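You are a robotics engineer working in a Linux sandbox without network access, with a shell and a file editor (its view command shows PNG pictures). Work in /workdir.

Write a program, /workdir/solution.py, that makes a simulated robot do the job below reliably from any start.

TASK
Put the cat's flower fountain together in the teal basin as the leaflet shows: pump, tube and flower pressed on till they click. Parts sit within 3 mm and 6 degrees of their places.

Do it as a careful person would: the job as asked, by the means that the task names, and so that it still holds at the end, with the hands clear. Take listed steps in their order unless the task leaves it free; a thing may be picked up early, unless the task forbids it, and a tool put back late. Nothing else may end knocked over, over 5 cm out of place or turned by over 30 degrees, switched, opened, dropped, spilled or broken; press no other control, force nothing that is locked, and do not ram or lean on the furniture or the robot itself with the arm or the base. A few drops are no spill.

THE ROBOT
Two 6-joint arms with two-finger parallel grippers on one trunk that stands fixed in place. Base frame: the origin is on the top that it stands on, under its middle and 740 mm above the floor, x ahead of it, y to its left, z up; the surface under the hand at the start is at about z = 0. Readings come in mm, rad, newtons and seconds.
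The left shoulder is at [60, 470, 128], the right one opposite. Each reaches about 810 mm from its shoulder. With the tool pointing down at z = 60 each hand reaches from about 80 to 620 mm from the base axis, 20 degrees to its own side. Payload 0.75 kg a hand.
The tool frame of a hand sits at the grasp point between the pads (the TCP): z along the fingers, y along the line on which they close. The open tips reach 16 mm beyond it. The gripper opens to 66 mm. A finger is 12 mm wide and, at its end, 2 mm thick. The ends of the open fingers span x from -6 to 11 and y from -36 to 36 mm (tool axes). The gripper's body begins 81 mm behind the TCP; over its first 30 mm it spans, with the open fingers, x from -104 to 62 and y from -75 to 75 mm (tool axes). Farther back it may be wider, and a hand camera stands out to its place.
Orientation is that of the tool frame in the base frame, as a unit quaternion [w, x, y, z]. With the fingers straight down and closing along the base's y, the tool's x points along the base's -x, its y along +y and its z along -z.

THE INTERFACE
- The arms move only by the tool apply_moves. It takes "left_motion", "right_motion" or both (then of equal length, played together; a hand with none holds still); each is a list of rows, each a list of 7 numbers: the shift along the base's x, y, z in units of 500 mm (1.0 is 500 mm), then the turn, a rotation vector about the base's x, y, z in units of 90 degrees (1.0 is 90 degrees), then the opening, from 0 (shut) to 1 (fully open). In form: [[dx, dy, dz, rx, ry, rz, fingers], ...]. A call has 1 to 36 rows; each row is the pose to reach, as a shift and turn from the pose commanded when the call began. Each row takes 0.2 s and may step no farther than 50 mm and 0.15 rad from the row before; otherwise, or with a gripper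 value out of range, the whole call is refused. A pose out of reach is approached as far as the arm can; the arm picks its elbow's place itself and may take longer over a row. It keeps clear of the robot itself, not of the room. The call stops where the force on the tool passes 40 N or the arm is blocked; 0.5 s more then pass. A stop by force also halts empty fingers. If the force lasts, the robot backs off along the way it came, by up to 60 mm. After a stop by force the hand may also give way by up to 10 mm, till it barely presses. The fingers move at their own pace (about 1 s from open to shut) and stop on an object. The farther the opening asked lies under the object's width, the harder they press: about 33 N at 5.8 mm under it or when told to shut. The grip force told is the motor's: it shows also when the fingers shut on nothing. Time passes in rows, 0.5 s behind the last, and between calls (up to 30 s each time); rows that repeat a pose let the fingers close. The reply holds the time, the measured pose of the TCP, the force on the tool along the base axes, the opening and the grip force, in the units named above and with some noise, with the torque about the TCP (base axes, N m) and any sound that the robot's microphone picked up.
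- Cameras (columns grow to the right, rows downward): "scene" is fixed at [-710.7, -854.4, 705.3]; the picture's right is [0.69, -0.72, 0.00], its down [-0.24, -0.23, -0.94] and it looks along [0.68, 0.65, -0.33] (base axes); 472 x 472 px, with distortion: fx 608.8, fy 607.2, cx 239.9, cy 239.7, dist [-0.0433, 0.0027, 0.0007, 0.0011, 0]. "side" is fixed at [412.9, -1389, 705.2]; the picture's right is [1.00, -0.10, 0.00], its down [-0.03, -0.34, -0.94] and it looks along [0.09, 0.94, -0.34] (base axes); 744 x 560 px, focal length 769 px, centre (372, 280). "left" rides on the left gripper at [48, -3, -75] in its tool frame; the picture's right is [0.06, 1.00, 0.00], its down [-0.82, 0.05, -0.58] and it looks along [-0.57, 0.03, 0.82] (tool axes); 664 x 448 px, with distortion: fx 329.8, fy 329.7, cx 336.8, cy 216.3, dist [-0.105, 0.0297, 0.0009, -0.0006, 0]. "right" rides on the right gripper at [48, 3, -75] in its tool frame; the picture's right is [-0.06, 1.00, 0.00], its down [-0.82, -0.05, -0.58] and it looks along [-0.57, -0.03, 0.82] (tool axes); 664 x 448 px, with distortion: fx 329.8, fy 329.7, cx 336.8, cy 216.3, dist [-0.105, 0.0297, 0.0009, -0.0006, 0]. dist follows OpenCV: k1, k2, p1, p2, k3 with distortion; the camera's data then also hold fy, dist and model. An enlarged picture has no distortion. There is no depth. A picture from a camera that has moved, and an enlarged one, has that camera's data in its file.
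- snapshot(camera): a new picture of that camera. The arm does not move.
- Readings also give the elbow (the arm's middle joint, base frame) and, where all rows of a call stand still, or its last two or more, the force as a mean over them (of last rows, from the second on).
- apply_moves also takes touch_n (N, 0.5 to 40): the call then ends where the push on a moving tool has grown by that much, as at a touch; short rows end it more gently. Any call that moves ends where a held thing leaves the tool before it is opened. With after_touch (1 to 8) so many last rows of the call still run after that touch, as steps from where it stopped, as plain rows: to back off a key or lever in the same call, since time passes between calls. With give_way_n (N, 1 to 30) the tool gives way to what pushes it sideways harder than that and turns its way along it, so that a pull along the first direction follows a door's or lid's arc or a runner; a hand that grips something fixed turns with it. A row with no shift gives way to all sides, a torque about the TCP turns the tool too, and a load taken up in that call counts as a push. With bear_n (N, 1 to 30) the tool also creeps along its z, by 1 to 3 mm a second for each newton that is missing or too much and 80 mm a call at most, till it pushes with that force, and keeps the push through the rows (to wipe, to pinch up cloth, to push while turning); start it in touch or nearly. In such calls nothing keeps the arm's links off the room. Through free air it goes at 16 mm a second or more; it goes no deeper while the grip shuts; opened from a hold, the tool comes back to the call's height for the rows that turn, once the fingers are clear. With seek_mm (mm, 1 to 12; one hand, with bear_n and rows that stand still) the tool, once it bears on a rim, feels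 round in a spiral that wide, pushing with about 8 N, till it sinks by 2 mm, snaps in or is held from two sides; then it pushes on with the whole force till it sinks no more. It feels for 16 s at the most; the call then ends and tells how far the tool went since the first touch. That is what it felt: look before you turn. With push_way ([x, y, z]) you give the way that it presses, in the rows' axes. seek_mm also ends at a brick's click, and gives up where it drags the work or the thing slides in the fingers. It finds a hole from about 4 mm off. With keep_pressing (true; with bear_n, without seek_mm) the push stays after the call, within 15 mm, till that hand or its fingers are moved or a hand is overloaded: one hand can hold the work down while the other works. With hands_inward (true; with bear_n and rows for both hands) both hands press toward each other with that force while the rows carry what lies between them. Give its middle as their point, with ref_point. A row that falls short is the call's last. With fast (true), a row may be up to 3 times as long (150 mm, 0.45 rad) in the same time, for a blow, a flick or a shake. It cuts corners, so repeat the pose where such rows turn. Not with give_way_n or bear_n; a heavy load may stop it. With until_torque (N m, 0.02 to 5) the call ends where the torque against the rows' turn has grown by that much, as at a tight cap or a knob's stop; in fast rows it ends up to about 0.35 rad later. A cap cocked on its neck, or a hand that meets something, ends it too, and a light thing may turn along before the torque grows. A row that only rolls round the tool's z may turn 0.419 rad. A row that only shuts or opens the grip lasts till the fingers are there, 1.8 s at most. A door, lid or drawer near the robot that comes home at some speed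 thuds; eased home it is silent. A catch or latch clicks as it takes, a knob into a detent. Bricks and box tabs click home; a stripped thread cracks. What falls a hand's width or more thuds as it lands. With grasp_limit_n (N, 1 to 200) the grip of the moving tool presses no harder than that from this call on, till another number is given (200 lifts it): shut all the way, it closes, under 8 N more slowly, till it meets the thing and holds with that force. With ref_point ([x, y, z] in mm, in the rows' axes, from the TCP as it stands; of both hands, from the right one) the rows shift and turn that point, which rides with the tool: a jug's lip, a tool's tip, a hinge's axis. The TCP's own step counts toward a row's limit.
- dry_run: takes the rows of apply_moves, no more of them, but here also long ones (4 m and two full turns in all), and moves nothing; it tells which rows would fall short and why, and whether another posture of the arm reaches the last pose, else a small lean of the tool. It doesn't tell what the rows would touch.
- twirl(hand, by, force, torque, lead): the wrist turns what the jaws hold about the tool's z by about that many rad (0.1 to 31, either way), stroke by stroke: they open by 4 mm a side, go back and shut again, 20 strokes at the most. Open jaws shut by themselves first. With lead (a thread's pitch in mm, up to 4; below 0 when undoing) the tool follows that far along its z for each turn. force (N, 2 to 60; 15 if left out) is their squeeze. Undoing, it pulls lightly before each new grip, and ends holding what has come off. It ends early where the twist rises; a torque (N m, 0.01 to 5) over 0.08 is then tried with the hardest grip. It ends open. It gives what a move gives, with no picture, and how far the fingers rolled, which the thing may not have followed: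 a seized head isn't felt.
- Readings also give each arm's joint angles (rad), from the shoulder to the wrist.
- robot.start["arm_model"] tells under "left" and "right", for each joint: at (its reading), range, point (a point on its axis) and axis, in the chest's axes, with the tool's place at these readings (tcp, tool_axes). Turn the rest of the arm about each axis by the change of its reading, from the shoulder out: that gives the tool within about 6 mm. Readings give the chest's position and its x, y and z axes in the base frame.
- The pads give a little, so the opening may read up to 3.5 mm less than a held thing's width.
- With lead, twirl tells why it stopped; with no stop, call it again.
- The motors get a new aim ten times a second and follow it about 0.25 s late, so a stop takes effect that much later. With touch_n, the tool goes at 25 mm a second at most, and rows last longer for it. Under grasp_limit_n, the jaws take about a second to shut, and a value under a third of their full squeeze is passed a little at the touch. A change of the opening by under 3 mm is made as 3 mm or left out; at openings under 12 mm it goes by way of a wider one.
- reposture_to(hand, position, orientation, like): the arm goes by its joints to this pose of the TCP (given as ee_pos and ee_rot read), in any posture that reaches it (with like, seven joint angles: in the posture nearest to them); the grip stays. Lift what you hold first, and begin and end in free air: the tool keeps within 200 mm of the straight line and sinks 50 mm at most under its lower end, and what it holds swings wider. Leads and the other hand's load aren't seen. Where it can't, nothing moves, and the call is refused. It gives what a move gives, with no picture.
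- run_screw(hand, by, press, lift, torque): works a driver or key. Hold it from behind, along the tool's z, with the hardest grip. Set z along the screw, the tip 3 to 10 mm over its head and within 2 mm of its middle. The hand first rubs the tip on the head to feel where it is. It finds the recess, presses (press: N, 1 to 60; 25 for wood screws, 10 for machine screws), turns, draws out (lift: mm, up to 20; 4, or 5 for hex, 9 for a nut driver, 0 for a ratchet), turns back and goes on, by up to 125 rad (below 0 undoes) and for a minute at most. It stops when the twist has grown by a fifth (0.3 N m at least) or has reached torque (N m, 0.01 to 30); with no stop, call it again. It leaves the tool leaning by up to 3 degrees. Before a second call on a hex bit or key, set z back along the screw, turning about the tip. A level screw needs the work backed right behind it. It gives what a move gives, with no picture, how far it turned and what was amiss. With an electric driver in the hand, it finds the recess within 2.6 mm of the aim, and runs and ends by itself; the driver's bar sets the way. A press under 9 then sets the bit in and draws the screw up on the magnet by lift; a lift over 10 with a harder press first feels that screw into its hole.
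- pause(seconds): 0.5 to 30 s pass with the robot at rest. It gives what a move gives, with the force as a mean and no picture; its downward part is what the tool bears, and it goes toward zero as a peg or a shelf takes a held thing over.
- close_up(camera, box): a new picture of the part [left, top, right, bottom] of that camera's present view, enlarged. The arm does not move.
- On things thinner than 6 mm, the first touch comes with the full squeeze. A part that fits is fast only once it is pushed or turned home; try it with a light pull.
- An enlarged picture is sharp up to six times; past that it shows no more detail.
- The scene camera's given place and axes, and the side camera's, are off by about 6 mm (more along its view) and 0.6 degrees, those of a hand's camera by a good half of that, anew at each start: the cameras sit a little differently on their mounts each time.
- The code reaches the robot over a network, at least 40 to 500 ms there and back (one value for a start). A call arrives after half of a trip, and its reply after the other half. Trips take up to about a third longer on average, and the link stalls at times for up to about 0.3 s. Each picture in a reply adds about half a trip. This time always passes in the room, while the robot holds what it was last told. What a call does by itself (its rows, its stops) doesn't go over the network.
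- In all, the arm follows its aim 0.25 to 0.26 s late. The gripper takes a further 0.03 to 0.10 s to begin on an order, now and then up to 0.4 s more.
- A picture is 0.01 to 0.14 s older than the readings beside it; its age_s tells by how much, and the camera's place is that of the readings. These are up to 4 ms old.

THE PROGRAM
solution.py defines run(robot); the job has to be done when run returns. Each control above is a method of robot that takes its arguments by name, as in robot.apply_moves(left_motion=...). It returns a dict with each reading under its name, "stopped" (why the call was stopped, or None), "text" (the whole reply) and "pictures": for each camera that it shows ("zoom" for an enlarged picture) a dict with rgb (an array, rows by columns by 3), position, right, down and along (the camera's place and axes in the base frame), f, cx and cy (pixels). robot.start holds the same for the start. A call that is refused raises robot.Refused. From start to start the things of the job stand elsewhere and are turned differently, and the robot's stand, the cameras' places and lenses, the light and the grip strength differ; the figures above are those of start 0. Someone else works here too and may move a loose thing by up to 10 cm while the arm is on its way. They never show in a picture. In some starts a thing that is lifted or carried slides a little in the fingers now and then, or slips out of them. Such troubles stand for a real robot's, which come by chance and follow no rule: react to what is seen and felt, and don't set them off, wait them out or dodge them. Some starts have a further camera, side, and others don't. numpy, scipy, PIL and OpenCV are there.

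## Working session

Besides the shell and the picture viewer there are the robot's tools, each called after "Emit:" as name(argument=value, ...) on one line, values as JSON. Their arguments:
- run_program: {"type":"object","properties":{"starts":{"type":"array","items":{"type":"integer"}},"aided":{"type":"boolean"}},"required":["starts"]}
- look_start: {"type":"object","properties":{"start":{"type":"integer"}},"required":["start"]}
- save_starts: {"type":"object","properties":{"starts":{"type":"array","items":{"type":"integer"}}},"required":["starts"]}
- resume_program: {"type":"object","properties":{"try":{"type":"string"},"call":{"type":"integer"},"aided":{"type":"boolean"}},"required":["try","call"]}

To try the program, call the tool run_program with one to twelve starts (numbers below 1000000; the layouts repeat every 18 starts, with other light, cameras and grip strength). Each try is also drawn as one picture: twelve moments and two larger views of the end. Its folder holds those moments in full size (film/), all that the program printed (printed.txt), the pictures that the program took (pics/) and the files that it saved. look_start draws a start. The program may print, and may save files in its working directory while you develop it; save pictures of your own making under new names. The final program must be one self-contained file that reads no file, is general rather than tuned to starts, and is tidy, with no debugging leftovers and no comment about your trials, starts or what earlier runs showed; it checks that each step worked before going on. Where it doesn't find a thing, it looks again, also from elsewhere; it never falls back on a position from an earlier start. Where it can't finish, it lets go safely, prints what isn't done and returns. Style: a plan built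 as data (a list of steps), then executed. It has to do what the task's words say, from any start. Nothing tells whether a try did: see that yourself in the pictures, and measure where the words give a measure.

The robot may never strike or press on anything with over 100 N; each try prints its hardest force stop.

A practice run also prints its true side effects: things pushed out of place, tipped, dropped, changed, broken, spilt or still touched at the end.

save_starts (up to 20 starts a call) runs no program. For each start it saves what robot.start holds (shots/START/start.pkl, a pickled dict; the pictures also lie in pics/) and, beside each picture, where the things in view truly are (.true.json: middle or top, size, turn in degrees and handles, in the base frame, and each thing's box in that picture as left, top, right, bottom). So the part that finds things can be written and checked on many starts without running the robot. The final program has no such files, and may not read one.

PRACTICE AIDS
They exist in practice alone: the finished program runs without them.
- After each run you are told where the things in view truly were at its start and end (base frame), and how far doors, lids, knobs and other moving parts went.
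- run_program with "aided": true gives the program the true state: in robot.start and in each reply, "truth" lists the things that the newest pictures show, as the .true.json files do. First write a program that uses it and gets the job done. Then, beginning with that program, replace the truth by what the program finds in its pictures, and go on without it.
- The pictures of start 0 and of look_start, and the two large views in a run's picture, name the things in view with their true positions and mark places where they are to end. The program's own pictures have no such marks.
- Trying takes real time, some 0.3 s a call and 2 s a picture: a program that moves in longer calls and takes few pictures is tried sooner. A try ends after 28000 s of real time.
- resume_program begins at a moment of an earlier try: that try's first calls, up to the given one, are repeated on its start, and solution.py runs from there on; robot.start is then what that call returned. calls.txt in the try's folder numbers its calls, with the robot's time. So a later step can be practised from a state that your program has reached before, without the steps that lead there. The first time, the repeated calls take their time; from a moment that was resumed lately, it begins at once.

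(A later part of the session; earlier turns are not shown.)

```bash
cd /workdir/dev; head -c 29000 p5_job.py
```

```text
# ---------------------------------------------------------------- the plan

# kind: the part; onto: what it is seated on; seat: where its foot ends on that; entry: how far above
# its seat it begins to engage; hold: at what height and width the pads take it; squeeze: how far under
# that width they are sent; push: for a part that has to click, at what height and opening the
# fingertips can press on it; watched: it hides its seat from its own hand, so the other hand looks.
Step = namedtuple("Step", "kind onto seat entry hold squeeze push watched")
PLAN = [
    Step("pump", "basin", (0, 0, 8), 7, (18, 38), 38, (30, 22), False),
    Step("collar", "basin", (0, 0, 15), 23, (13, 56), 3, None, False),
    Step("tube", "basin", (0, 0, 38), 14, (56, 17), 17, (67, 0), False),
    Step("dish", "basin", (0, 0, 46), 60, (13.5, 28), 28, None, True),
    Step("pod", "dish", (RING, 0, 3.3), 4, (11.5, 40), 5, None, False),
    Step("pod", "dish", (-RING, 0, 3.3), 4, (11.5, 40), 5, None, False),
    Step("disc", "basin", (0, 0, 65), 41, (17, 30), 30, None, True),
    Step("flower", "basin", (0, 0, 95), 11, (25, 22), 22, (32, 0), False),
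]
ATTEMPTS = 10   # at each step

# Places to look from: degrees inward about the shoulder, mm from it and the hand's lean.
LOOKOUTS = [(52, 430, 0), (52, 330, 0), (52, 240, 0), (60, 190, -20), (75, 330, 0), (20, 400, 0), (20, 250, 0),
            (95, 260, -15), (15, 190, -20)]
# Where a part that catches on its seat's edge is tried next: mm away from the shoulder and across.
NUDGES = [(-0.3, 0), (-1.5, 0), (-0.5, 1.5), (-0.5, -1.5), (1.2, 0), (-2.2, 1.5), (-2.2, -1.5), (1, 2), (1, -2)]
FLOORS = {"basin": 8, "dish": 3.3, "disc": 6}   # where things lie in the wide parts
PAD = np.array([2.1, 0, 11])   # the middle between the pads, in tool axes
CRUISE = 170.0                 # the height at which an empty hand clears everything

Sighting = namedtuple("Sighting", "trust kind pose")
Load = namedtuple("Load", "held foot axes")   # the part's pose in the tool; its foot and the tool's axes when taken


class Trouble(Exception):
    """Something did not go as it should."""


class Missing(Trouble):
    """A thing is not seen from any lookout."""


def check(stopped):
    if stopped:
        raise Trouble(stopped)


def upright(pose):
    return Pose(pose.p, swing(pose.axis, Z) @ pose.R)


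def tilt(pose):
    return np.degrees(angle(pose.axis, Z))


def resting(pose):
    """A part's pose as it stands: upright, unless it plainly leans on something."""
    return upright(pose) if tilt(pose) < 4 else pose


def apart(a, b):
    """The distance between points as seen from above."""
    return np.linalg.norm((a - b)[..., :2], axis=-1)


def overlap(a, b):
    return apart(a.pose.p, b.pose.p) < 0.8 * (SHAPES[a.kind].radius + SHAPES[b.kind].radius)


def half_turn(a):
    """The angle of a line, which is the same after half a turn."""
    return (a + np.pi / 2) % np.pi - np.pi / 2


def hand_points(width):
    """Points on the outside of the fingers, the camera and the gripper's body, in tool axes."""
    points = [(x, side * (width / 2 + y), 16 - s) for s in range(0, 80, 6) for side in (-1, 1)
              for x in (-3 - 0.36 * s, 2, 8 + 0.2 * s) for y in (0.1 * s, 2 + 0.45 * s)]
    points += [(x, y, z) for x, z in ((30, -88), (48, -75), (68, -61)) for y in (-25, -12, 0, 12, 25)]
    points += [(x, y, -81) for x in range(-104, 63, 15) for y in range(-75, 76, 15)]
    return np.array(points, float)


class Job:
    def __init__(self, robot):
        self.link = Link(robot)
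        self.arms = [Arm(self.link, side) for side in ("left", "right")]
        self.arm = self.arms[0]            # the arm at work
        self.built = [("basin", ORIGIN)]   # the parts in place, in the basin's axes
        self.basin = {}                    # where each arm sees the basin
        self.loose = [step.kind for step in PLAN]
        self.sightings = []                # of the loose parts, the newest first
        self.load = None                   # what the arm at work holds
        self.explored = False

    def other(self, arm):
        return self.arms[arm is self.arms[0]]

    def nearest(self, point):
        return min(self.arms, key=lambda arm: apart(point, arm.shoulder))

    def sighted(self, kind):
        return [one for one in self.sightings if one.kind == kind]

    def standing(self, arm):
        """What is built so far, as (shape, pose) for that arm."""
        return [(SHAPES[kind], self.basin[arm] * pose) for kind, pose in self.built]

    def widest(self):
        """The topmost of the wide parts in place, and its pose in the basin's axes."""
        return [(kind, pose) for kind, pose in self.built if kind in FLOORS][-1]

    def seat(self, step):
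        """The step's seat in the basin's axes."""
        return dict(self.built)[step.onto] * Pose(np.array(step.seat, float), np.eye(3))

    # ------------------------------------------------------------ getting about

    @staticmethod
    def travel(arm, goal, height=CRUISE):
        """Go to the goal, and sideways no lower than the height."""
        if apart(goal.p, arm.tool.p) > 10:
            if arm.tool.p[2] < height - 5:
                check(arm.shift(Z * (height + 15 - arm.tool.p[2]), stride=15))
            check(arm.move(goal.shifted(Z * max(height - goal.p[2], 0))))
        check(arm.move(goal))

    @staticmethod
    def post(arm, inward, reach, lean, height):
        yaw = -np.sign(arm.shoulder[1]) * np.radians(inward)
        return Pose(arm.shoulder * (1, 1, 0) + turn(Z * yaw) @ (reach, 0, height), facing(yaw, lean))

    def park(self, arm):
        goal = self.post(arm, 20, 280, 0, 230)
        if np.linalg.norm(arm.tool.p - goal.p) > 40:
            self.travel(arm, goal)

    def face_basin(self, arm, back, height, lean):
        """Bring an empty hand to look at the basin, from that far back and that high."""
        arm.opening = WIDEST
        plane = arm.plane(self.basin[arm].p)
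        self.travel(arm, Pose(self.basin[arm].p + plane @ (-back, 0, height), facing(heading(plane[:, 0]), lean)))

    def watch(self, arm):
        """Post the arm beside the basin, to watch the other hand's work."""
        for _ in range(3):
            before = self.basin[arm].p
            self.face_basin(arm, 210, 160, 26)
            if self.find_stack(arm, arm.look(), 10) and apart(self.basin[arm].p, before) < 25:
                return
        raise Trouble("the basin is no longer where it was")

    # ------------------------------------------------------------ finding

    def fit_stack(self, arm, view, guess, slack):
        """Find what is built so far near the guess, and level the arm by it."""
        stack = Stack(self.built)
        spin = 0.1 if "dish" not in dict(self.built) else 3 if slack > 3 else 0.3
        loose = np.array([slack, slack, min(slack, 6), 1.5, 1.5, spin])
        fit = locate(view, stack, guess, loose)
        fit = refine(view, stack, fit.pose, loose * (2, 2, 2, 2, 2, 1), spread=0.8)
        dbg("stack", view, [(stack, fit.pose)], fit, guess)  #D
        if fit.score < 0.42 or fit.seen < 320:
            return False
        before, self.basin[arm] = self.basin.get(arm), arm.level(view, fit.pose)
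        if before is None or apart(before.p, fit.pose.p) > 20:
            self.basin[self.other(arm)] = self.basin[arm]
        return True

    def find_stack(self, arm, view, slack):
        """Find what is built so far where it was last seen, or else anywhere in the picture."""
        if self.basin and self.fit_stack(arm, view, self.basin[arm], slack):
            return True
        kind, seat = self.widest()
        sure, fit = max(spot(view, kind, 5 + seat.p[2], lambda feet: True, 4),
                        key=lambda one: one[0], default=(0, None))
        if sure < 0.38:
            return False
        fit = refine(view, SHAPES[kind], fit.pose, np.array([20, 20, 20, 6, 6, 1]))
        guesses = [fit.pose * Pose(np.zeros(3), turn(Z * a)) * seat.inv() for a in (0, np.pi)]
        before = self.basin.get(arm, ORIGIN)
        return self.fit_stack(arm, view, min(guesses, key=lambda pose: angle(pose.R[:, 0], before.R[:, 0])), 4)

    def scan(self, arm, view, kinds, floor, allowed, lean):
        """Note the loose parts that the picture shows on that floor, each checked on an enlargement."""
        found = [Sighting(sure, kind, fit.pose) for kind in sorted(set(kinds))
                 for sure, fit in spot(view, kind, floor, allowed, lean) if sure > 0.45]
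        while found:
            first = max(found, key=lambda one: one.trust)
            rivals = {one.kind: one for one in sorted(found, key=lambda one: one.trust) if overlap(one, first)}
            found = [one for one in found if not overlap(one, first)]
            if any(old.kind == first.kind and old.trust > 0.8 and apart(old.pose.p, first.pose.p) < 10
                   for old in self.sightings):
                continue
            close = arm.zoom(view, (SHAPES[first.kind], first.pose))
            checked = []
            for _, kind, pose in rivals.values():
                fit = locate(close, SHAPES[kind], pose, np.array([2, 2, 3, 0.7 * lean, 0.7 * lean, 2]))
                dbg("spot " + kind, close, [(SHAPES[kind], fit.pose)], fit, pose, "trust %.2f at %s" % (trust(view, kind, fit), fit.pose.p.round()))  #D
                checked.append(Sighting(trust(view, kind, fit), kind, resting(fit.pose)))
            self.note(max(checked, key=lambda one: one.trust))

    def note(self, new):
        """Keep a sighting, unless a surer one of another part stands in its place."""
        if new.trust > max([0.6] + [old.trust for old in self.sightings if old.kind != new.kind and overlap(old, new)]):
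            self.forget(new)
            others = [old for old in self.sightings if old.kind != new.kind]
            self.sightings = [new, *self.sighted(new.kind)][:self.loose.count(new.kind)] + others

    def forget(self, sighting):
        self.sightings = [old for old in self.sightings if not overlap(old, sighting)]

    def scan_board(self, arm, view, allowed):
        basin = self.basin[arm].p
        self.scan(arm, view, self.loose, basin[2], lambda feet: allowed(feet) & (apart(feet, basin) > 85), 1.5)

    def survey(self, arm, lookout):
        """Look for the basin and the loose parts from one lookout."""
        self.park(self.other(arm))
        arm.opening = WIDEST
        self.travel(arm, self.post(arm, *lookout, 280))
        view = arm.look()
        view.tint = arm.tint = colours(view)[1][:2]
        if self.find_stack(arm, view, 10) or self.basin:
            self.scan_board(arm, view, lambda feet: apart(feet, arm.shoulder) < 540)

    def search(self, found):
        """Go from lookout to lookout, the best ones first, till found() holds. Returns whether it does."""
        for lookouts in (LOOKOUTS[:3], LOOKOUTS[3:]):
            for arm in (self.arm, self.other(self.arm)):
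                for lookout in lookouts:
                    if found():
                        return True
                    self.survey(arm, lookout)
        return found()

    def explore(self):
        """Look over the whole board."""
        for arm in self.arms:
            for lookout in LOOKOUTS[:3]:
                self.survey(arm, lookout)
        if not self.search(lambda: self.basin):
            raise Missing("the basin was not found")
        self.explored = True

    def search_basin(self, arm, step):
        """Look for a lost part on what is built. Returns its pose in the basin's axes if it is at its seat."""
        self.park(self.other(arm))
        self.face_basin(arm, 100, 175, 0)
        view = arm.look()
        self.find_stack(arm, view, 10)
        view.blockers = self.standing(arm)
        basin, seat, (wide, base) = self.basin[arm], self.seat(step), self.widest()
        placed = [basin.at(pose.p) for kind, pose in self.built if kind == step.kind]
        known = len(self.sighted(step.kind))
        places = [(basin.at(seat.p), 12), (basin.at(base.p + Z * FLOORS[wide]), 80), (basin.at(seat.p + Z * step.entry), 25)]
        for middle, radius in places:
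            self.scan(arm, view, [step.kind], middle[2],
                      lambda feet: np.all([apart(feet, middle) < radius] + [apart(feet, p) > 35 for p in placed], axis=0), 5)
            if len(self.sighted(step.kind)) > known:
                found = self.sighted(step.kind)[0]
                part = basin.inv() * found.pose
                say("IN BASIN", step.kind, part.p - seat.p, "tilt %.1f" % tilt(part), rel_truth(step.kind))  #D
                if np.linalg.norm(part.p - seat.p) > 7:
                    return None
                self.forget(found)
                return self.inspect(arm, step, Pose(seat.p, upright(part).R)) or part
        return None

    # ------------------------------------------------------------ taking a part

    def placing_axes(self, arm, step):
        """The yaw and the lean of the hand as it seats the part."""
        seat = self.basin[arm] * self.seat(step)
        yaw, leans = heading(seat.p - arm.shoulder), (12, 16, 20, 24)
        if any(step.seat[:2]):   # beside the tube, which the fingers have to straddle
            off = half_turn(yaw - heading(seat.p - self.basin[arm].p))
            yaw, leans = yaw + np.clip(off, -0.38, 0.38) - off, (12, 16)
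        highest = seat.p + Z * (step.entry + step.hold[0] + 45)
        return yaw, next((lean for lean in leans if arm.stretch(Pose(highest, facing(yaw, lean))) < 550), leans[-1])

    def grasp(self, arm, step, part, yaw):
        """The tool's pose that has the part between the pads."""
        axes = facing(yaw, self.placing_axes(arm, step)[1])
        return Pose(part.at(Z * step.hold[0]) - axes @ PAD, axes)

    def room(self, arm, step, part, yaw, opening):
        """How far the hand stays from other things as it goes down round the part."""
        points = self.grasp(arm, step, part, yaw).at(hand_points(opening))
        things = self.standing(arm) + [(SHAPES[one.kind], one.pose) for one in self.sightings
                                       if not overlap(one, Sighting(1, step.kind, part))]
        return min(shape.gap(pose.local(points)) for shape, pose in things if shape is not SHAPES["ring"])

    def sight(self, arm, step, view, guess, slack):
        """The pose of a part that stands about where it is guessed, or None."""
        shape = SHAPES[step.kind]
        big = shape.radius > 50
        view.blockers = self.standing(arm)
        lean = 3 if tilt(guess) > 4 else 1.5 if big else 0.7
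        loose = np.array([slack, slack, min(slack, 6), lean, lean, 3])
        fit = locate(view, shape, guess, loose)
        if step.kind == "tube" and fit.score > 0.4:   # its rim's edges lie too close for the whole picture
            view = arm.zoom(view, (shape, fit.pose))
            fit = locate(view, shape, fit.pose, np.r_[2.5, 2.5, 4, loose[3:]])
        dbg("see " + step.kind, view, [(shape, fit.pose)], fit, guess)  #D
        if fit.score < 0.55 or fit.seen < 80:
            return None
        if big and tilt(guess) < 4 and apart(fit.pose.p, self.basin[arm].p) > 85:
            return arm.level(view, fit.pose)
        return resting(fit.pose)

    def approach(self, arm, step, part):
        """Come over the part, turned so that the fingers have room. Returns its pose and that yaw."""
        natural = self.placing_axes(arm, step)[0]
        ways = [(natural + np.radians(a * side), min(step.hold[1] + spare, WIDEST))
                for spare in (26, 14, 9) for a in range(0, 91, 15) for side in (1, -1)]
        way, moved = None, True
        for _ in range(5):
            rooms = {one: min(self.room(arm, step, part, *one), 8) for one in ways}
            if not moved and rooms[way] > max(rooms.values()) - 2:
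                return part, way[0]
            way = max(ways, key=rooms.get)
            say("pick", step.kind, "yaw %.0f of %.0f open %d room %.0f" % (np.degrees(way[0]), np.degrees(natural), way[1], self.room(arm, step, part, *way)))  #D
            arm.opening = way[1]
            self.travel(arm, self.grasp(arm, step, part, way[0]).shifted(turn(Z * way[0]) @ (-20, 0, 75)))
            view = arm.look()
            seen = self.sight(arm, step, view, part, 12)
            if seen:
                self.note(Sighting(1, step.kind, seen))
            self.scan_board(arm, view, lambda feet: apart(feet, part.p) < 170)
            if seen is None:
                raise Trouble(f"the {step.kind} is no longer where it was")
            part, moved = seen, apart(seen.p, part.p) > 20
        raise Trouble(f"the hand finds no room round the {step.kind}")

    def pick(self, step, sighting):
        """Close the fingers of the nearer hand on the part."""
        arm = self.arm = self.nearest(sighting.pose.p)
        self.forget(sighting)
        self.park(self.other(arm))
        first, yaw = self.approach(arm, step, sighting.pose)

        def look_again(slack):
            seen = self.sight(arm, step, arm.look(), part, slack)
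            if seen is None or apart(seen.p, first.p) > 7:
                raise Trouble(f"the {step.kind} is no longer where it was")
            return seen, arm.tool.p - self.grasp(arm, step, seen, yaw).p

        part = first
        for attempt in range(6):
            arm.settle(self.grasp(arm, step, part, yaw).shifted(Z * 25), within=1.5, tries=2)
            part, miss = look_again(4)
            say("above", miss @ turn(Z * yaw))  #D
            if np.linalg.norm(miss[:2]) > 2.2:
                continue
            check(arm.shift(-Z * miss[2], stride=6, touch_n=10))
            part, miss = look_again(2)
            say("down", miss @ turn(Z * yaw))  #D
            if (np.abs(miss @ turn(Z * yaw)) < np.array([2.5, 3.0, 2.0]) + 0.2 * attempt).all():
                break
        else:
            raise Trouble(f"the hand could not be lined up with the {step.kind}")
        if not SHAPES[step.kind].repeat:   # a round part's axes are set by the hand's
            part = Pose(part.p, swing(Z, part.axis) @ turn(Z * yaw))
        held = arm.tool.inv() * part
        self.forget(Sighting(1, step.kind, part))
        arm.grip(step.hold[1] - step.squeeze)
        say("gripped", arm.width, arm.reading("finger_force"))  #D
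        self.load = Load(held.shifted(-Y * held.at(Z * step.hold[0])[1]), part.p, arm.tool.R)
        self.link.clicked = False
        self.check_hold(step)

    def gripping(self, step):
        """Whether the fingers stand as they do with the part between them."""
        return -(6 if step.kind == "collar" else 3.5) < self.arm.width - step.hold[1] < 2

    def check_hold(self, step):
        if not self.gripping(step):
            raise Trouble(f"the {step.kind} is not between the fingers")

    # ------------------------------------------------------------ seating a part

    def measure(self, eye, shape, guess, slack, zoom=False):
        """Fit a part near the guess and the basin beside it, in one picture. Returns the part's pose."""
        view = eye.look()
        if zoom:
            view = eye.zoom(view, (shape, guess), (SHAPES["basin"], self.basin[eye]))
        view.blockers = self.standing(eye)
        near = refine(view, shape, guess, np.array([0.6, 0.6, 0.6, 0.7, 0.7, 1]), spread=0.7)
        wide = locate(view, shape, guess, np.array([*np.clip([slack, slack, slack], 2.5, (12, 12, 6)), 3, 3, 3]))
        fit = wide if wide.score > near.score + 0.04 or wide.seen > 500 else near
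        dbg("part", view, [(shape, fit.pose)], fit, guess, "near %.2f wide %.2f" % (near.score, wide.score))  #D
        if fit.score < 0.45:
            raise Trouble("the part is not seen where it should be")
        view.blockers = [(shape, fit.pose)]
        part = view.tool.inv() * fit.pose
        if not self.fit_stack(eye, view, self.basin[eye], slack):
            raise Trouble("the basin is no longer where it was")
        return view.tool * part

    def gauge(self, step, slack):
        """Look at the held part and its seat. Returns the tool's pose that has the part seated."""
        arm, held = self.arm, self.load.held
        shape = SHAPES[step.kind]
        self.check_hold(step)
        if step.kind == "collar":
            shape = Squashed(shape, min(arm.width / step.hold[1], 1))
        if step.watched:
            eye = self.other(arm)
            guess = self.basin[eye] * self.basin[arm].inv() * arm.tool * held
            part = self.measure(eye, shape, guess, slack, zoom=True)
            held = Pose(held.at(Z * step.hold[0]), arm.tool.R.T @ part.R) * Pose(-Z * step.hold[0], np.eye(3))
            self.basin[arm] = self.basin[eye].shifted((arm.tool * held).p - part.p)
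        else:
            part = self.measure(arm, shape, arm.tool * held, slack)
            held = arm.tool.inv() * part
        self.load = self.load._replace(held=held)
        axes = upright(arm.tool * held).R @ held.R.T
        return Pose((self.basin[arm] * self.seat(step)).p - axes @ held.p, axes)

    def carry(self, step):
        """Lift the part and take it over its seat."""
        arm, held = self.arm, self.load.held
        axes = facing(*self.placing_axes(arm, step))
        axes = swing(axes @ held.axis, Z) @ axes
        if step.kind == "dish":   # its rings go where the hands can get at them
            off = half_turn(heading(axes @ held.R[:, 0]) - np.pi / 2)
            axes = turn(Z * (np.clip(off, -0.25, 0.25) - off)) @ axes
        top = max([SHAPES[one.kind].height for one in self.sightings] + [Stack(self.built).height])
        over = (self.basin[arm] * self.seat(step)).p + Z * (top + 20 - self.seat(step).p[2])
        goal = Pose(over - axes @ held.p, axes)
        mischief(self, step, goal)  #D
        self.travel(arm, goal, goal.p[2])

    def insert(self, step):
        """Line the held part up over its seat and lower it in."""
        def lower(height):
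            """Go down to that height over the seat, or till the part jams. Returns the height reached."""
            arm.shift(Z * (goal.p[2] + height - arm.aim.p[2]), stride=4, touch_n=14)
            report(arm, goal, "lower %d" % height)  #D
            self.check_hold(step)
            return arm.tool.p[2] - goal.p[2]

        arm = self.arm
        # A wide part that binds on the tube slides home once it is let go; pulling it would lift the basin.
        enough = step.entry - 7 if step.watched else 6 if step.push else 3
        arm.settle(self.gauge(step, 10).shifted(Z * (step.entry + 15)), tries=1)
        goal = self.gauge(step, 3)
        for nudge in NUDGES:
            nudge = arm.plane(goal.p) @ (*nudge, 0)
            for attempt in range(8):
                arm.settle(goal.shifted(nudge + Z * (step.entry + 5)), within=0.6, tries=3)
                goal = self.gauge(step, 2)
                say("over", (arm.tool.p - goal.p - Z * step.entry) @ arm.plane(goal.p), "tilt %.1f" % tilt(arm.tool * self.load.held), rel_truth(step.kind))  #D
                if apart(arm.tool.p, goal.p + nudge) < 0.7 + 0.15 * attempt and tilt(arm.tool * self.load.held) < 1.7:
                    break
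            else:
                raise Trouble(f"the {step.kind} could not be lined up with its place")
            self.link.clicked = False
            height = lower(max(step.entry - 9, -2))
            if height < step.entry - 1.5:
                if step.entry > 9:
                    height = lower(0 if step.push else -2)
                if height < enough:
                    return
            say("STUCK", height)  #D
            check(arm.shift(Z * (step.entry + 30 - height), stride=6))
            goal = self.gauge(step, 4)
        raise Trouble(f"the {step.kind} would not go in")

    def release(self, step):
        self.load = None
        self.arm.grip(min(step.hold[1] + 14, WIDEST))
        check(self.arm.shift(Z * 60, stride=10))

    def push_home(self, arm, step):
        """Press on the part's top with the fingertips."""
        height, opening = step.push
        axes = facing(*self.placing_axes(arm, step))
        arm.grip(opening)
        for _ in range(4):
            seat = self.basin[arm] * self.seat(step)
            goal = Pose(self.measure(arm, SHAPES[step.kind], seat, 3).at(Z * height) - axes @ (TIP + X), axes)
            if np.linalg.norm(arm.tool.p - goal.p - 6 * Z) < 2 and apart(arm.tool.p, goal.p) < 1:
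                break
            arm.settle(goal.shifted(6 * Z), within=0.6)
        check(arm.shift(Z * (goal.p[2] - 2 - arm.aim.p[2]), stride=3))
        report(arm, goal, "on top")  #D
        arm.press(32)
        check(arm.shift(Z * 60, stride=10))
        arm.grip(WIDEST)

    def inspect(self, eye, step, guess):
        """Look at the part in its place. Returns its pose in the basin's axes, or None if it is not there."""
        shape = SHAPES[step.kind]
        view = eye.look()
        if step.watched:
            view = eye.zoom(view, (SHAPES["basin"], self.basin[eye]), (shape, self.basin[eye] * guess))
        built, self.built = self.built, self.built + [(step.kind, guess)]
        found = self.fit_stack(eye, view, self.basin[eye], 4)
        self.built = built
        if not found:
            return None
        guess = self.basin[eye] * guess
        close = view if step.watched else eye.zoom(view, (shape, guess))
        close.blockers = self.standing(eye)
        near = refine(close, shape, guess, np.array([1, 1, 0.6, 0.7, 0.7, 2]), spread=1)
        wide = locate(close, shape, guess, np.array([3, 3, 3, 3, 3, 3]))
        fit = wide if wide.score > near.score + 0.04 else near
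        dbg("inspect", close, [(shape, fit.pose)], fit, guess, "near %.2f wide %.2f" % (near.score, wide.score))  #D
        say("colour %.2f" % colour_share(view, step.kind, fit.pose.p[None])[0])  #D
        return self.basin[eye].inv() * fit.pose if fit.score > 0.5 else None

    def finish(self, arm, step, part):
        """Press the part home if it has still to click, and count it as built if it sits in its place."""
        seat = self.seat(step)
        for _ in range(3):
            say("CONFIRM", step.kind, part and (part.p - seat.p, "tilt %.1f" % tilt(part)), rel_truth(step.kind))  #D
            if part and step.push and not self.link.clicked and apart(part.p, seat.p) < 2.5 and tilt(part) < 8:
                self.push_home(arm, step)
                part = self.inspect(arm, step, Pose(seat.p, upright(part).R))
            else: break  #D
        if part is None:
            raise Trouble(f"the {step.kind} is not in its place")
        if not (step.push and self.link.clicked):
            if np.linalg.norm(part.p - seat.p) > (2.5 if step.push else 3) or tilt(part) > 4.5:
                self.note(Sighting(1, step.kind, self.basin[arm] * part))
                raise Trouble(f"the {step.kind} does not sit in its place")
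            if step.push:
                print(f"The {step.kind} sits in its place under the full push, but no click was heard.")
        self.built.append((step.kind, Pose(seat.p, upright(part).R)))
        if step.kind == "dish":
            self.built += [("ring", self.seat(later)) for later in PLAN if later.onto == "dish"]
        self.loose.remove(step.kind)
        self.link.clicked = False

    # ------------------------------------------------------------ whole steps

    def do(self, step):
        """Find the step's part, take it, seat it and see that it sits."""
        if not self.explored:
            self.explore()
        for arm in (self.arm, self.other(self.arm)):
            if len(self.sighted(step.kind)) < self.loose.count(step.kind):
                part = self.search_basin(arm, step)
                if part:
                    return self.finish(arm, step, part)
        if not self.search(lambda: self.sighted(step.kind)):
            raise Missing(f"the {step.kind} was not found")
        self.pick(step, self.sighted(step.kind)[0])
        arm = self.arm
        eye = self.other(arm) if step.watched else arm
        if step.watched:
            self.watch(eye)
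        self.carry(step)
        self.insert(step)
        if step.push and not self.link.clicked:
            arm.press(28)
        guess = Pose(self.seat(step).p, upright(self.basin[arm].inv() * arm.tool * self.load.held).R)
        self.release(step)
        return self.finish(arm, step, self.inspect(eye, step, guess))

    def put_back(self, step):
        """Stand the held part where it was taken from."""
        arm, (held, foot, axes) = self.arm, self.load
        axes = swing(axes @ held.axis, Z) @ axes
        goal = Pose(foot - axes @ held.p, axes)
        self.travel(arm, goal.shifted(Z * 80), CRUISE + 20)
        soft = step.kind == "collar"   # the fingers stand the same with it and without it
        if soft and colour_share(arm.look(), step.kind, (arm.tool * held).p[None])[0] < 0.25:
            return
        arm.settle(goal.shifted(Z * 28), within=2, tries=2)
        arm.shift(-Z * 30, st
```

```bash
cd /workdir/dev; tail -c +29001 p5_job.py; cat debug.py
```

```text
ride=4, touch_n=10)

    def recover(self, step):
        """Put back what is held, unless it is fast in its seat, and lift the hands."""
        if self.load:
            if not self.link.clicked and (self.gripping(step) or self.arm.width > self.arm.opening + 3):
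                self.put_back(step)
            self.release(step)
        for arm in self.arms:
            if arm.tool.p[2] < CRUISE - 20:
                arm.grip(max(arm.opening, min(arm.width + 12, WIDEST)))
                check(arm.shift(Z * (CRUISE + 15 - arm.tool.p[2]), stride=15))

    def withdraw(self, step):
        """Leave the hands empty and clear of the work."""
        self.recover(step)
        for arm in self.arms:
            self.park(arm)


def persist(robot, job, action, step):
    """Try the action, and after a trouble recover and try again. Returns whether it got done."""
    failures = 0
    while failures < ATTEMPTS:
        try:
            if failures:
                job.recover(step)
            action(step)
            return True
        except (Trouble, robot.Refused) as trouble:
            print(f"At the {step.kind}: {trouble}")
            say("TROUBLE", step.kind, trouble, rel_truth(step.kind))  #D
            if isinstance(trouble, Missing) and DEV_SHORT: return False  #D
            failures += ATTEMPTS / 2 if isinstance(trouble, Missing) else 1
    return False


def run(robot):
    robot = watch(robot)  #D
    try:  #D
        assemble(robot)  #D
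    finally:  #D
        robot.save()  #D
def assemble(robot):  #D
    job = Job(robot)
    for step in PLAN:
        if not persist(robot, job, job.do, step):
            break
    persist(robot, job, job.withdraw, step)
    print("Not done: " + ", ".join(job.loose) if job.loose else "The fountain is put together.")


# ---- dev only
import pickle, time, os
np.set_printoptions(suppress=True, linewidth=200, precision=1, floatmode="fixed")
_G = {"n": 0, "robot": None}


class Logged:
    def __init__(self, robot):
        self.robot, self.start, self.log, self.Refused = robot, robot.start, [], robot.Refused
        self.log.append(("start", {}, robot.start))
        self.truth = robot.start.get("truth")

    def __getattr__(self, name):
        def call(**kw):
            reply = getattr(self.robot, name)(**kw)
            self.log.append((name, kw, reply))
            if reply.get("truth"): self.truth = reply["truth"]
            for k in reply:
                if "sound" in k or "heard" in k: say("SOUND", k, reply[k])
            if reply.get("stopped"): say("STOPPED", reply["stopped"])
            return reply
        return call

    def save(self):
        pickle.dump(self.log, open("log.pkl", "wb"))


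def watch(robot):
    _G["robot"] = Logged(robot)
    return _G["robot"]


def say(*a):
    with open("log.txt", "a") as f:
        print("%3d" % (len(_G["robot"].log) - 1), *a, file=f)


def rel_truth(kind):
    T = _G["robot"].truth
    if not T: return ""
    b = [t for t in T if "basin" in t["name"]]
    return [(np.subtract(t["centre"], b[0]["centre"] if b else 0).tolist(), t["foot_top_z"], t.get("tilt")) for t in T if kind in t["name"] and "leaflet" not in t["name"] and "board" not in t["name"]]


def dbg(tag, view, items, fit, guess, extra=""):
    _G["n"] += 1
    say("  [%d] %s score %.2f seen %.0f moved %s turned %s" % (_G["n"], tag, fit.score, fit.seen, fit.pose.p - guess.p, np.degrees(rotvec(fit.pose.R @ guess.R.T))), extra)
    im = np.ascontiguousarray(view.rgb).copy()
    for shape, pose in items:
        for u, v in view.outline(shape, pose, gap=7)[1]:
            cv2.circle(im, (int(u * 8), int(v * 8)), 6, (255, 0, 0), -1, cv2.LINE_AA, 3)
    cv2.imwrite("d%03d_%s.jpg" % (_G["n"], tag.replace(" ", "_")), im[:, :, ::-1], [cv2.IMWRITE_JPEG_QUALITY, 88])


def report(arm, goal, tag):
    say(tag, (arm.tool.p - goal.p) @ arm.plane(goal.p), "tilt", np.degrees(rotvec(arm.tool.R @ goal.R.T)) @ arm.plane(goal.p), "F", arm.reading("contact_force") @ arm.plane(goal.p), "w", arm.width)


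DEV_SHORT = False
MISCHIEF = {}   # layout's basin (x, y) -> {kind: action}


def mischief(job, step, goal):
    """Dev only: rehearse a trouble on the way to the basin."""
    T = _G["robot"].start.get("truth") or []
    b = [t["centre"] for t in T if "basin" in t["name"]]
    todo = next((v for k, v in MISCHIEF.items() if b and np.hypot(b[0][0] - k[0], b[0][1] - k[1]) < 1.5), {})
    what = todo.pop(step.kind, None)
    if what is None: return
    arm = job.arm
    say("MISCHIEF", step.kind, what)
    if isinstance(what, tuple):   # the basin is believed to be elsewhere
        for a in job.arms: job.basin[a] = job.basin[a].shifted(np.array([*what, 0.0]))
        raise_ = goal.shifted(np.array([*what, 0.0]))
        goal.p[:] = raise_.p
        return
    hold = arm.opening
    if what < 0:   # during the lift, at that share of the height
        arm.shift(Z * (goal.p[2] + 15 - arm.tool.p[2]) * -what, stride=15)
    else:
        arm.shift(Z * (goal.p[2] + 15 - arm.tool.p[2]), stride=15)
        path = between(arm.aim, arm.raw(goal), 30)
        n = max(int(round(what * len(path))), 1)
        arm.play(path[:n])
        if what >= 1: arm.settle(job.gauge(step, 10).shifted(Z * (step.entry + 15)), tries=1)
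    arm.grip(min(step.hold[1] + 5, WIDEST))
    arm.grip(hold)
    arm.look()
    raise Trouble("rehearsed drop")
```

```bash
cd /workdir/dev; cat data.py vt.py mont.py e_look.py resume_hook.txt resume.sh state.py; cat e_tip.py
```

```text
from vt import *
import time
class FakeRobot:
    def __init__(s,start): s.start=start
def load(run):
    log=pickle.load(open(glob.glob(f'/workdir/runs/{run}/log.pkl')[0],'rb'))
    return log
def views(run,calib=True):
    log=load(run); st=log[0][2]; rd=dict(st); arms={h:Arm(FakeRobot(st),h,rd) for h in('left','right')}
    for h,a in arms.items():
        f=locate(View(st['pictures'][h],a.listed_mount),Fingers(a.width),Pose(np.zeros(3),np.eye(3)),np.array([3,2.5,3.5,.2,.2,.2]))
        a.mount=f.pose.inv()*a.listed_mount; a.mscore=f.score; a.moff=f.pose.p
    for n,kw,r in log[1:]:
        if n in('snapshot','close_up'):
            a=arms.get(kw['camera'])
            if a: yield a,a.view(list(r['pictures'].values())[0]),r
        else: rd.update(r)
def unspec(s):
    if isinstance(s,str): return SHAPES[s]
    if s[0]=='stack': return Stack([(k,Pose(*p)) for k,p in s[1]])
    if s[0]=='squashed': return Squashed(SHAPES[s[1]],s[2])
class Case:
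    def __init__(s,c,run):
        s.__dict__.update(c); s.run=run; s.guess=Pose(*c['guess']); s.pose=Pose(*c['pose']); s.spec=c['shape']; s.shape=unspec(c['shape'])
    def view(s):
        v=View(s.pic,Pose(*s.camera)); v.tool=Pose(*s.tool)
        v.covered=np.unpackbits(s.covered)[:v.covered.size].reshape(v.covered.shape)
        v.blockers=[(unspec(k),Pose(*p)) for k,p in s.blockers]
        return v
def cases(run): return [Case(c,run) for c in pickle.load(open(f'/workdir/runs/{run}/cases.pkl','rb'))]
import sys,pickle,json,glob
sys.path.insert(0,'/workdir/dev')
import numpy as np
np.set_printoptions(suppress=True,linewidth=200,precision=2)
for f in sorted(glob.glob('/workdir/dev/p[0-9]_*.py')): exec(compile(open(f).read(),f,'exec'))
from mont import mont
def draw(view,items,k=1,crop=None):
    im=cv2.resize(view.rgb,None,fx=k,fy=k,interpolation=cv2.INTER_CUBIC)
    allp=[]
    for n,(shape,pose) in enumerate(items):
        own,px,nr=view.outline(shape,pose,gap=6)
        allp.append(px)
        for u,v in px: cv2.circle(im,(int(((u+.5)*k-.5)*8),int(((v+.5)*k-.5)*8)),6,[(255,0,0),(255,0,255),(0,255,0)][n%3],-1,cv2.LINE_AA,3)
    if crop is not None and len(np.vstack(allp)):
        a=np.vstack(allp); lo=np.maximum(a.min(0)-crop,0)*k; hi=(a.max(0)+crop)*k
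        im=im[int(lo[1]):int(hi[1]),int(lo[0]):int(hi[0])]
    return im
def truth(s):
    th={}
    for f in sorted(glob.glob(f'/workdir/shots/{s}/pics/*.true.json')):
        for t in json.load(open(f))['things']: th[(t['name'],tuple(t['centre']))]=t
    return list(th.values())
SHORT={'fountain basin':'basin','foam collar':'collar','filter dish':'dish','charcoal pod':'pod','drinking disc':'disc','fountain pump':'pump','riser tube':'tube','flower spout':'flower'}
def tposes(things):
    return [(SHORT[t['name']],Pose(np.array([t['centre'][0],t['centre'][1],t['foot_top_z'][0]],float),turn(Z*np.radians(t['yaw'])))) for t in things if t['name'] in SHORT]
import sys,glob
from PIL import Image, ImageDraw
import numpy as np
def mont(ims,out,cols=3,w=500,labels=None):
    ims=[Image.fromarray(i) if isinstance(i,np.ndarray) else i for i in ims]
    h=max(int(i.size[1]*w/i.size[0]) for i in ims)
    W=Image.new('RGB',(cols*w,h*((len(ims)+cols-1)//cols)))
    for k,i in enumerate(ims):
        j=i.convert('RGB').resize((w,int(i.size[1]*w/i.size[0])),Image.LANCZOS)
        if labels: ImageDraw.Draw(j).text((3,3),str(labels[k]),fill=(255,0,255))
        W.paste(j,((k%cols)*w,(k//cols)*h))
    W.save(out)
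if __name__=='__main__':
    cols,w=int(sys.argv[1]),int(sys.argv[2]); fs=sys.argv[3:]
    mont([Image.open(f) for f in fs],'/tmp/m.png',cols,w,[f.split('/')[-1] for f in fs])


def entry(job, step, st):
    views = []
    for arm in job.arms:
        job.park(job.other(arm))
        for lookout in LOOKOUTS:
            goal = job.post(arm, *lookout, 280)
            job.travel(arm, goal)
            report(arm, goal, "lookout %s" % (lookout,))
            view = arm.look()
            job.find_stack(arm, view, 10)
            views.append(dict(side=arm.side, lookout=lookout, pic=_G["robot"].log[-1][2]["pictures"][arm.side], camera=tuple(view.camera), tool=tuple(view.tool),
                covered=np.packbits(view.covered), basin=tuple(job.basin[arm]), truth=_G["robot"].truth))
            for t in _G["robot"].truth:
                k = next((k for k, n in (("flower", "spout"), ("tube", "riser"), ("pump", "pump"), ("collar", "collar")) if n in t["name"]), None)
                px = view.project(np.array(t["centre"], float))
                if k and t.get("tilt", 0) > 20 and view.shows(px) and np.linalg.norm(view.camera.p - t["centre"]) < 420 and sum(v.get("zoom") == k for v in views) < 2:
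                    close = arm.zoom(view, (SHAPES["flower"], Pose(np.array(t["centre"], float) - 16 * Z, np.eye(3))), (SHAPES["collar"], Pose(np.array(t["centre"], float) + 20 * X, np.eye(3))), (SHAPES["collar"], Pose(np.array(t["centre"], float) - 20 * X, np.eye(3))))
                    views.append(dict(zoom=k, side=arm.side, pic=_G["robot"].log[-1][2]["pictures"]["zoom"], camera=tuple(close.camera), tool=tuple(close.tool), covered=np.packbits(close.covered), basin=tuple(job.basin[arm]), truth=[t]))
    pickle.dump(views, open("views.pkl", "wb"))
    return "stop"
import base64


def entry(job, step, st):
    pass


def restore(robot):
    st = pickle.loads(base64.b64decode(_STATE))
    job, link = Job.__new__(Job), Link(robot)
    link.start = st["start"]
    link.readings = {**st["readings"], **robot.start}
    say("RESUME drift", [link.readings[s + "_ee_pos"] - np.array(st["readings"][s + "_ee_pos"]) for s in ("left", "right")], [link.readings[s + "_width"] for s in ("left", "right")], robot.start.get("stopped"))
    link.clicked = st["clicked"]
    job.link, job.arms, job.basin = link, [], {}
    for side, a in zip(("left", "right"), st["arms"]):
        arm = Arm.__new__(Arm)
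        arm.link, arm.side, arm.model = link, side, link.start["arm_model"][side]
        arm.shoulder = np.add(arm.model["point"][1], link.start["chest position"])
        arm.skew, arm.opening, arm.mount_score = a["skew"], a["opening"], a["mount_score"]
        arm.tint = np.array([-0.04, -0.12]) if a["tint"] is None else a["tint"]
        arm.aim, arm.mount, arm.listed_mount = Pose(*a["aim"]), Pose(*a["mount"]), Pose(*a["listed_mount"])
        job.arms.append(arm)
        job.basin[arm] = Pose(*a["basin"])
    job.arm, job.built, job.loose = job.arms[st["arm"]], [(k, Pose(*p)) for k, p in st["built"]], st["loose"]
    job.sightings = [Sighting(t, k, Pose(*p)) for t, k, p in st["sightings"]]
    job.load = st["load"] and Load(Pose(*st["load"][0]), *st["load"][1:])
    job.explored, job.lost, job.homes = True, None, st.get("homes", [])
    return job, st


def assemble(robot):
    job, st = restore(robot)
    steps = PLAN[len(PLAN) - len(job.loose):]
    if entry(job, steps[0], st) == "stop":
        return
    job.recover(steps[0])
    for step in PLAN[len(PLAN) - len(job.loose):]:
        if not persist(robot, job, job.do, step):
            break
    persist(robot, job, job.withdraw, step)
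    print("Not done: " + ", ".join(job.loose) if job.loose else "The fountain is put together.")
#!/bin/bash
# resume.sh STATE [entry.py]: dev build that restores a saved Job state, runs entry(job, step, st) if given, then goes on with the plan
cd /workdir/dev
python3 - "$1" > /tmp/resume_hook.py <<'P'
import sys, base64
print('_STATE = %r' % base64.b64encode(open('/workdir/dev/states/%s.pkl' % sys.argv[1], 'rb').read()))
print(open('/workdir/dev/resume_hook.txt').read())
P
./build.sh /tmp/resume_hook.py $2
"""state.py RUN CALL: replay a try up to that call and save the Job's state (plain data) as dev/states/RUN_CALL.pkl."""
import sys, os, pickle, tempfile
import numpy as np
name, last = sys.argv[1], int(sys.argv[2])
run = '/workdir/runs/' + name
log = pickle.load(open(run + '/log.pkl', 'rb'))
class Refused(Exception): pass
class Here(BaseException): pass
def P(p): return None if p is None else (np.array(p.p), np.array(p.R))
def capture(f=None):
    f = f or sys._getframe(); job = None; loc = {}
    while f:
        if f.f_code.co_name == 'insert': loc['goal'] = P(f.f_locals['goal'])
        if f.f_code.co_name == 'assemble': job = f.f_locals['job']
        f = f.f_back
    start = {k: v for k, v in job.link.start.items() if k not in ('pictures', 'truth', 'text')}
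    arms = [dict(skew=a.skew, aim=P(a.aim), opening=a.opening, mount=P(a.mount), listed_mount=P(a.listed_mount), mount_score=a.mount_score, tint=getattr(a, 'tint', None), basin=P(job.basin[a])) for a in job.arms]
    st = dict(start=start, arms=arms, arm=job.arms.index(job.arm), built=[(k, P(p)) for k, p in job.built], loose=job.loose,
              sightings=[(s.trust, s.kind, P(s.pose)) for s in job.sightings], load=job.load and (P(job.load.held), job.load.foot, job.load.axes),
              clicked=job.link.clicked, homes=getattr(job, 'homes', None), readings={k: v for k, v in job.link.readings.items() if k not in ('pictures', 'truth', 'text')}, **loc)
    os.makedirs('/workdir/dev/states', exist_ok=True)
    pickle.dump(st, open(f'/workdir/dev/states/{name}_{last}.pkl', 'wb'))
class Replay:
    Refused = Refused
    def __init__(s): s.start, s.i = log[0][2], 0
    def __getattr__(s, name):
        def call(**kw):
            if s.i == last: capture(); raise Here
            s.i += 1
            assert log[s.i][0] == name, (s.i, name, log[s.i][0])
            return log[s.i][2]
        return call
G = {}
exec(compile(open(run + '/solution.py').read(), 'solution', 'exec'), G)
G['dbg'] = G['say'] = lambda *a: None; G['Logged'].save = lambda s: None
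os.chdir(tempfile.mkdtemp())
try: G['run'](Replay())
except Here: print(name, last, 'saved')
except Exception as e:
    tb = e.__traceback__
    while tb.tb_frame.f_code.co_name != 'assemble': tb = tb.tb_next
    capture(tb.tb_frame); print(name, 'saved at crash')


def assemble(robot):
    job = Job(robot)
    job.explore()
    dice = np.random.default_rng(int(abs(job.basin[job.arm].p[0]) * 1000))
    for kind in ("flower", "tube", "pump", "collar", "pod"):
        step = next(s for s in PLAN if s.kind == kind)
        try:
            if not job.search(lambda: job.sighted(kind)): continue
            job.pick(step, job.sighted(kind)[0])
            arm = job.arm
            check(arm.shift(Z * (150 - arm.tool.p[2]), stride=15))
            plane = arm.plane(arm.tool.p)
            a = dice.uniform(-1.2, 1.2)
            tip = turn(plane @ np.array([np.sin(a), np.cos(a), 0]) * np.radians(dice.uniform(55, 65)))
            check(arm.move(Pose(arm.tool.p + plane @ (0, 0, -25), tip @ arm.tool.R)))
            arm.grip(WIDEST)
            job.load = None
            check(arm.shift(Z * 70))
        except Trouble as t:
            say("TROUBLE", t)
            job.recover(step)
    say("LOOKOUTS")
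    for arm in job.arms:
        job.park(job.other(arm))
        for lookout in LOOKOUTS:
            goal = job.post(arm, *lookout, 280)
            job.travel(arm, goal)
            report(arm, goal, "lookout %s" % (lookout,))
            view = arm.look()
            job.find_stack(arm, view, 10)
            _G.setdefault("views", []).append(dict(side=arm.side, lookout=lookout, pic=_G["robot"].log[-1][2]["pictures"][arm.side], camera=tuple(view.camera), tool=tuple(view.tool),
                covered=np.packbits(view.covered), basin=tuple(job.basin[arm]), truth=_G["robot"].truth))
    pickle.dump(_G["views"], open("views.pkl", "wb"))
```

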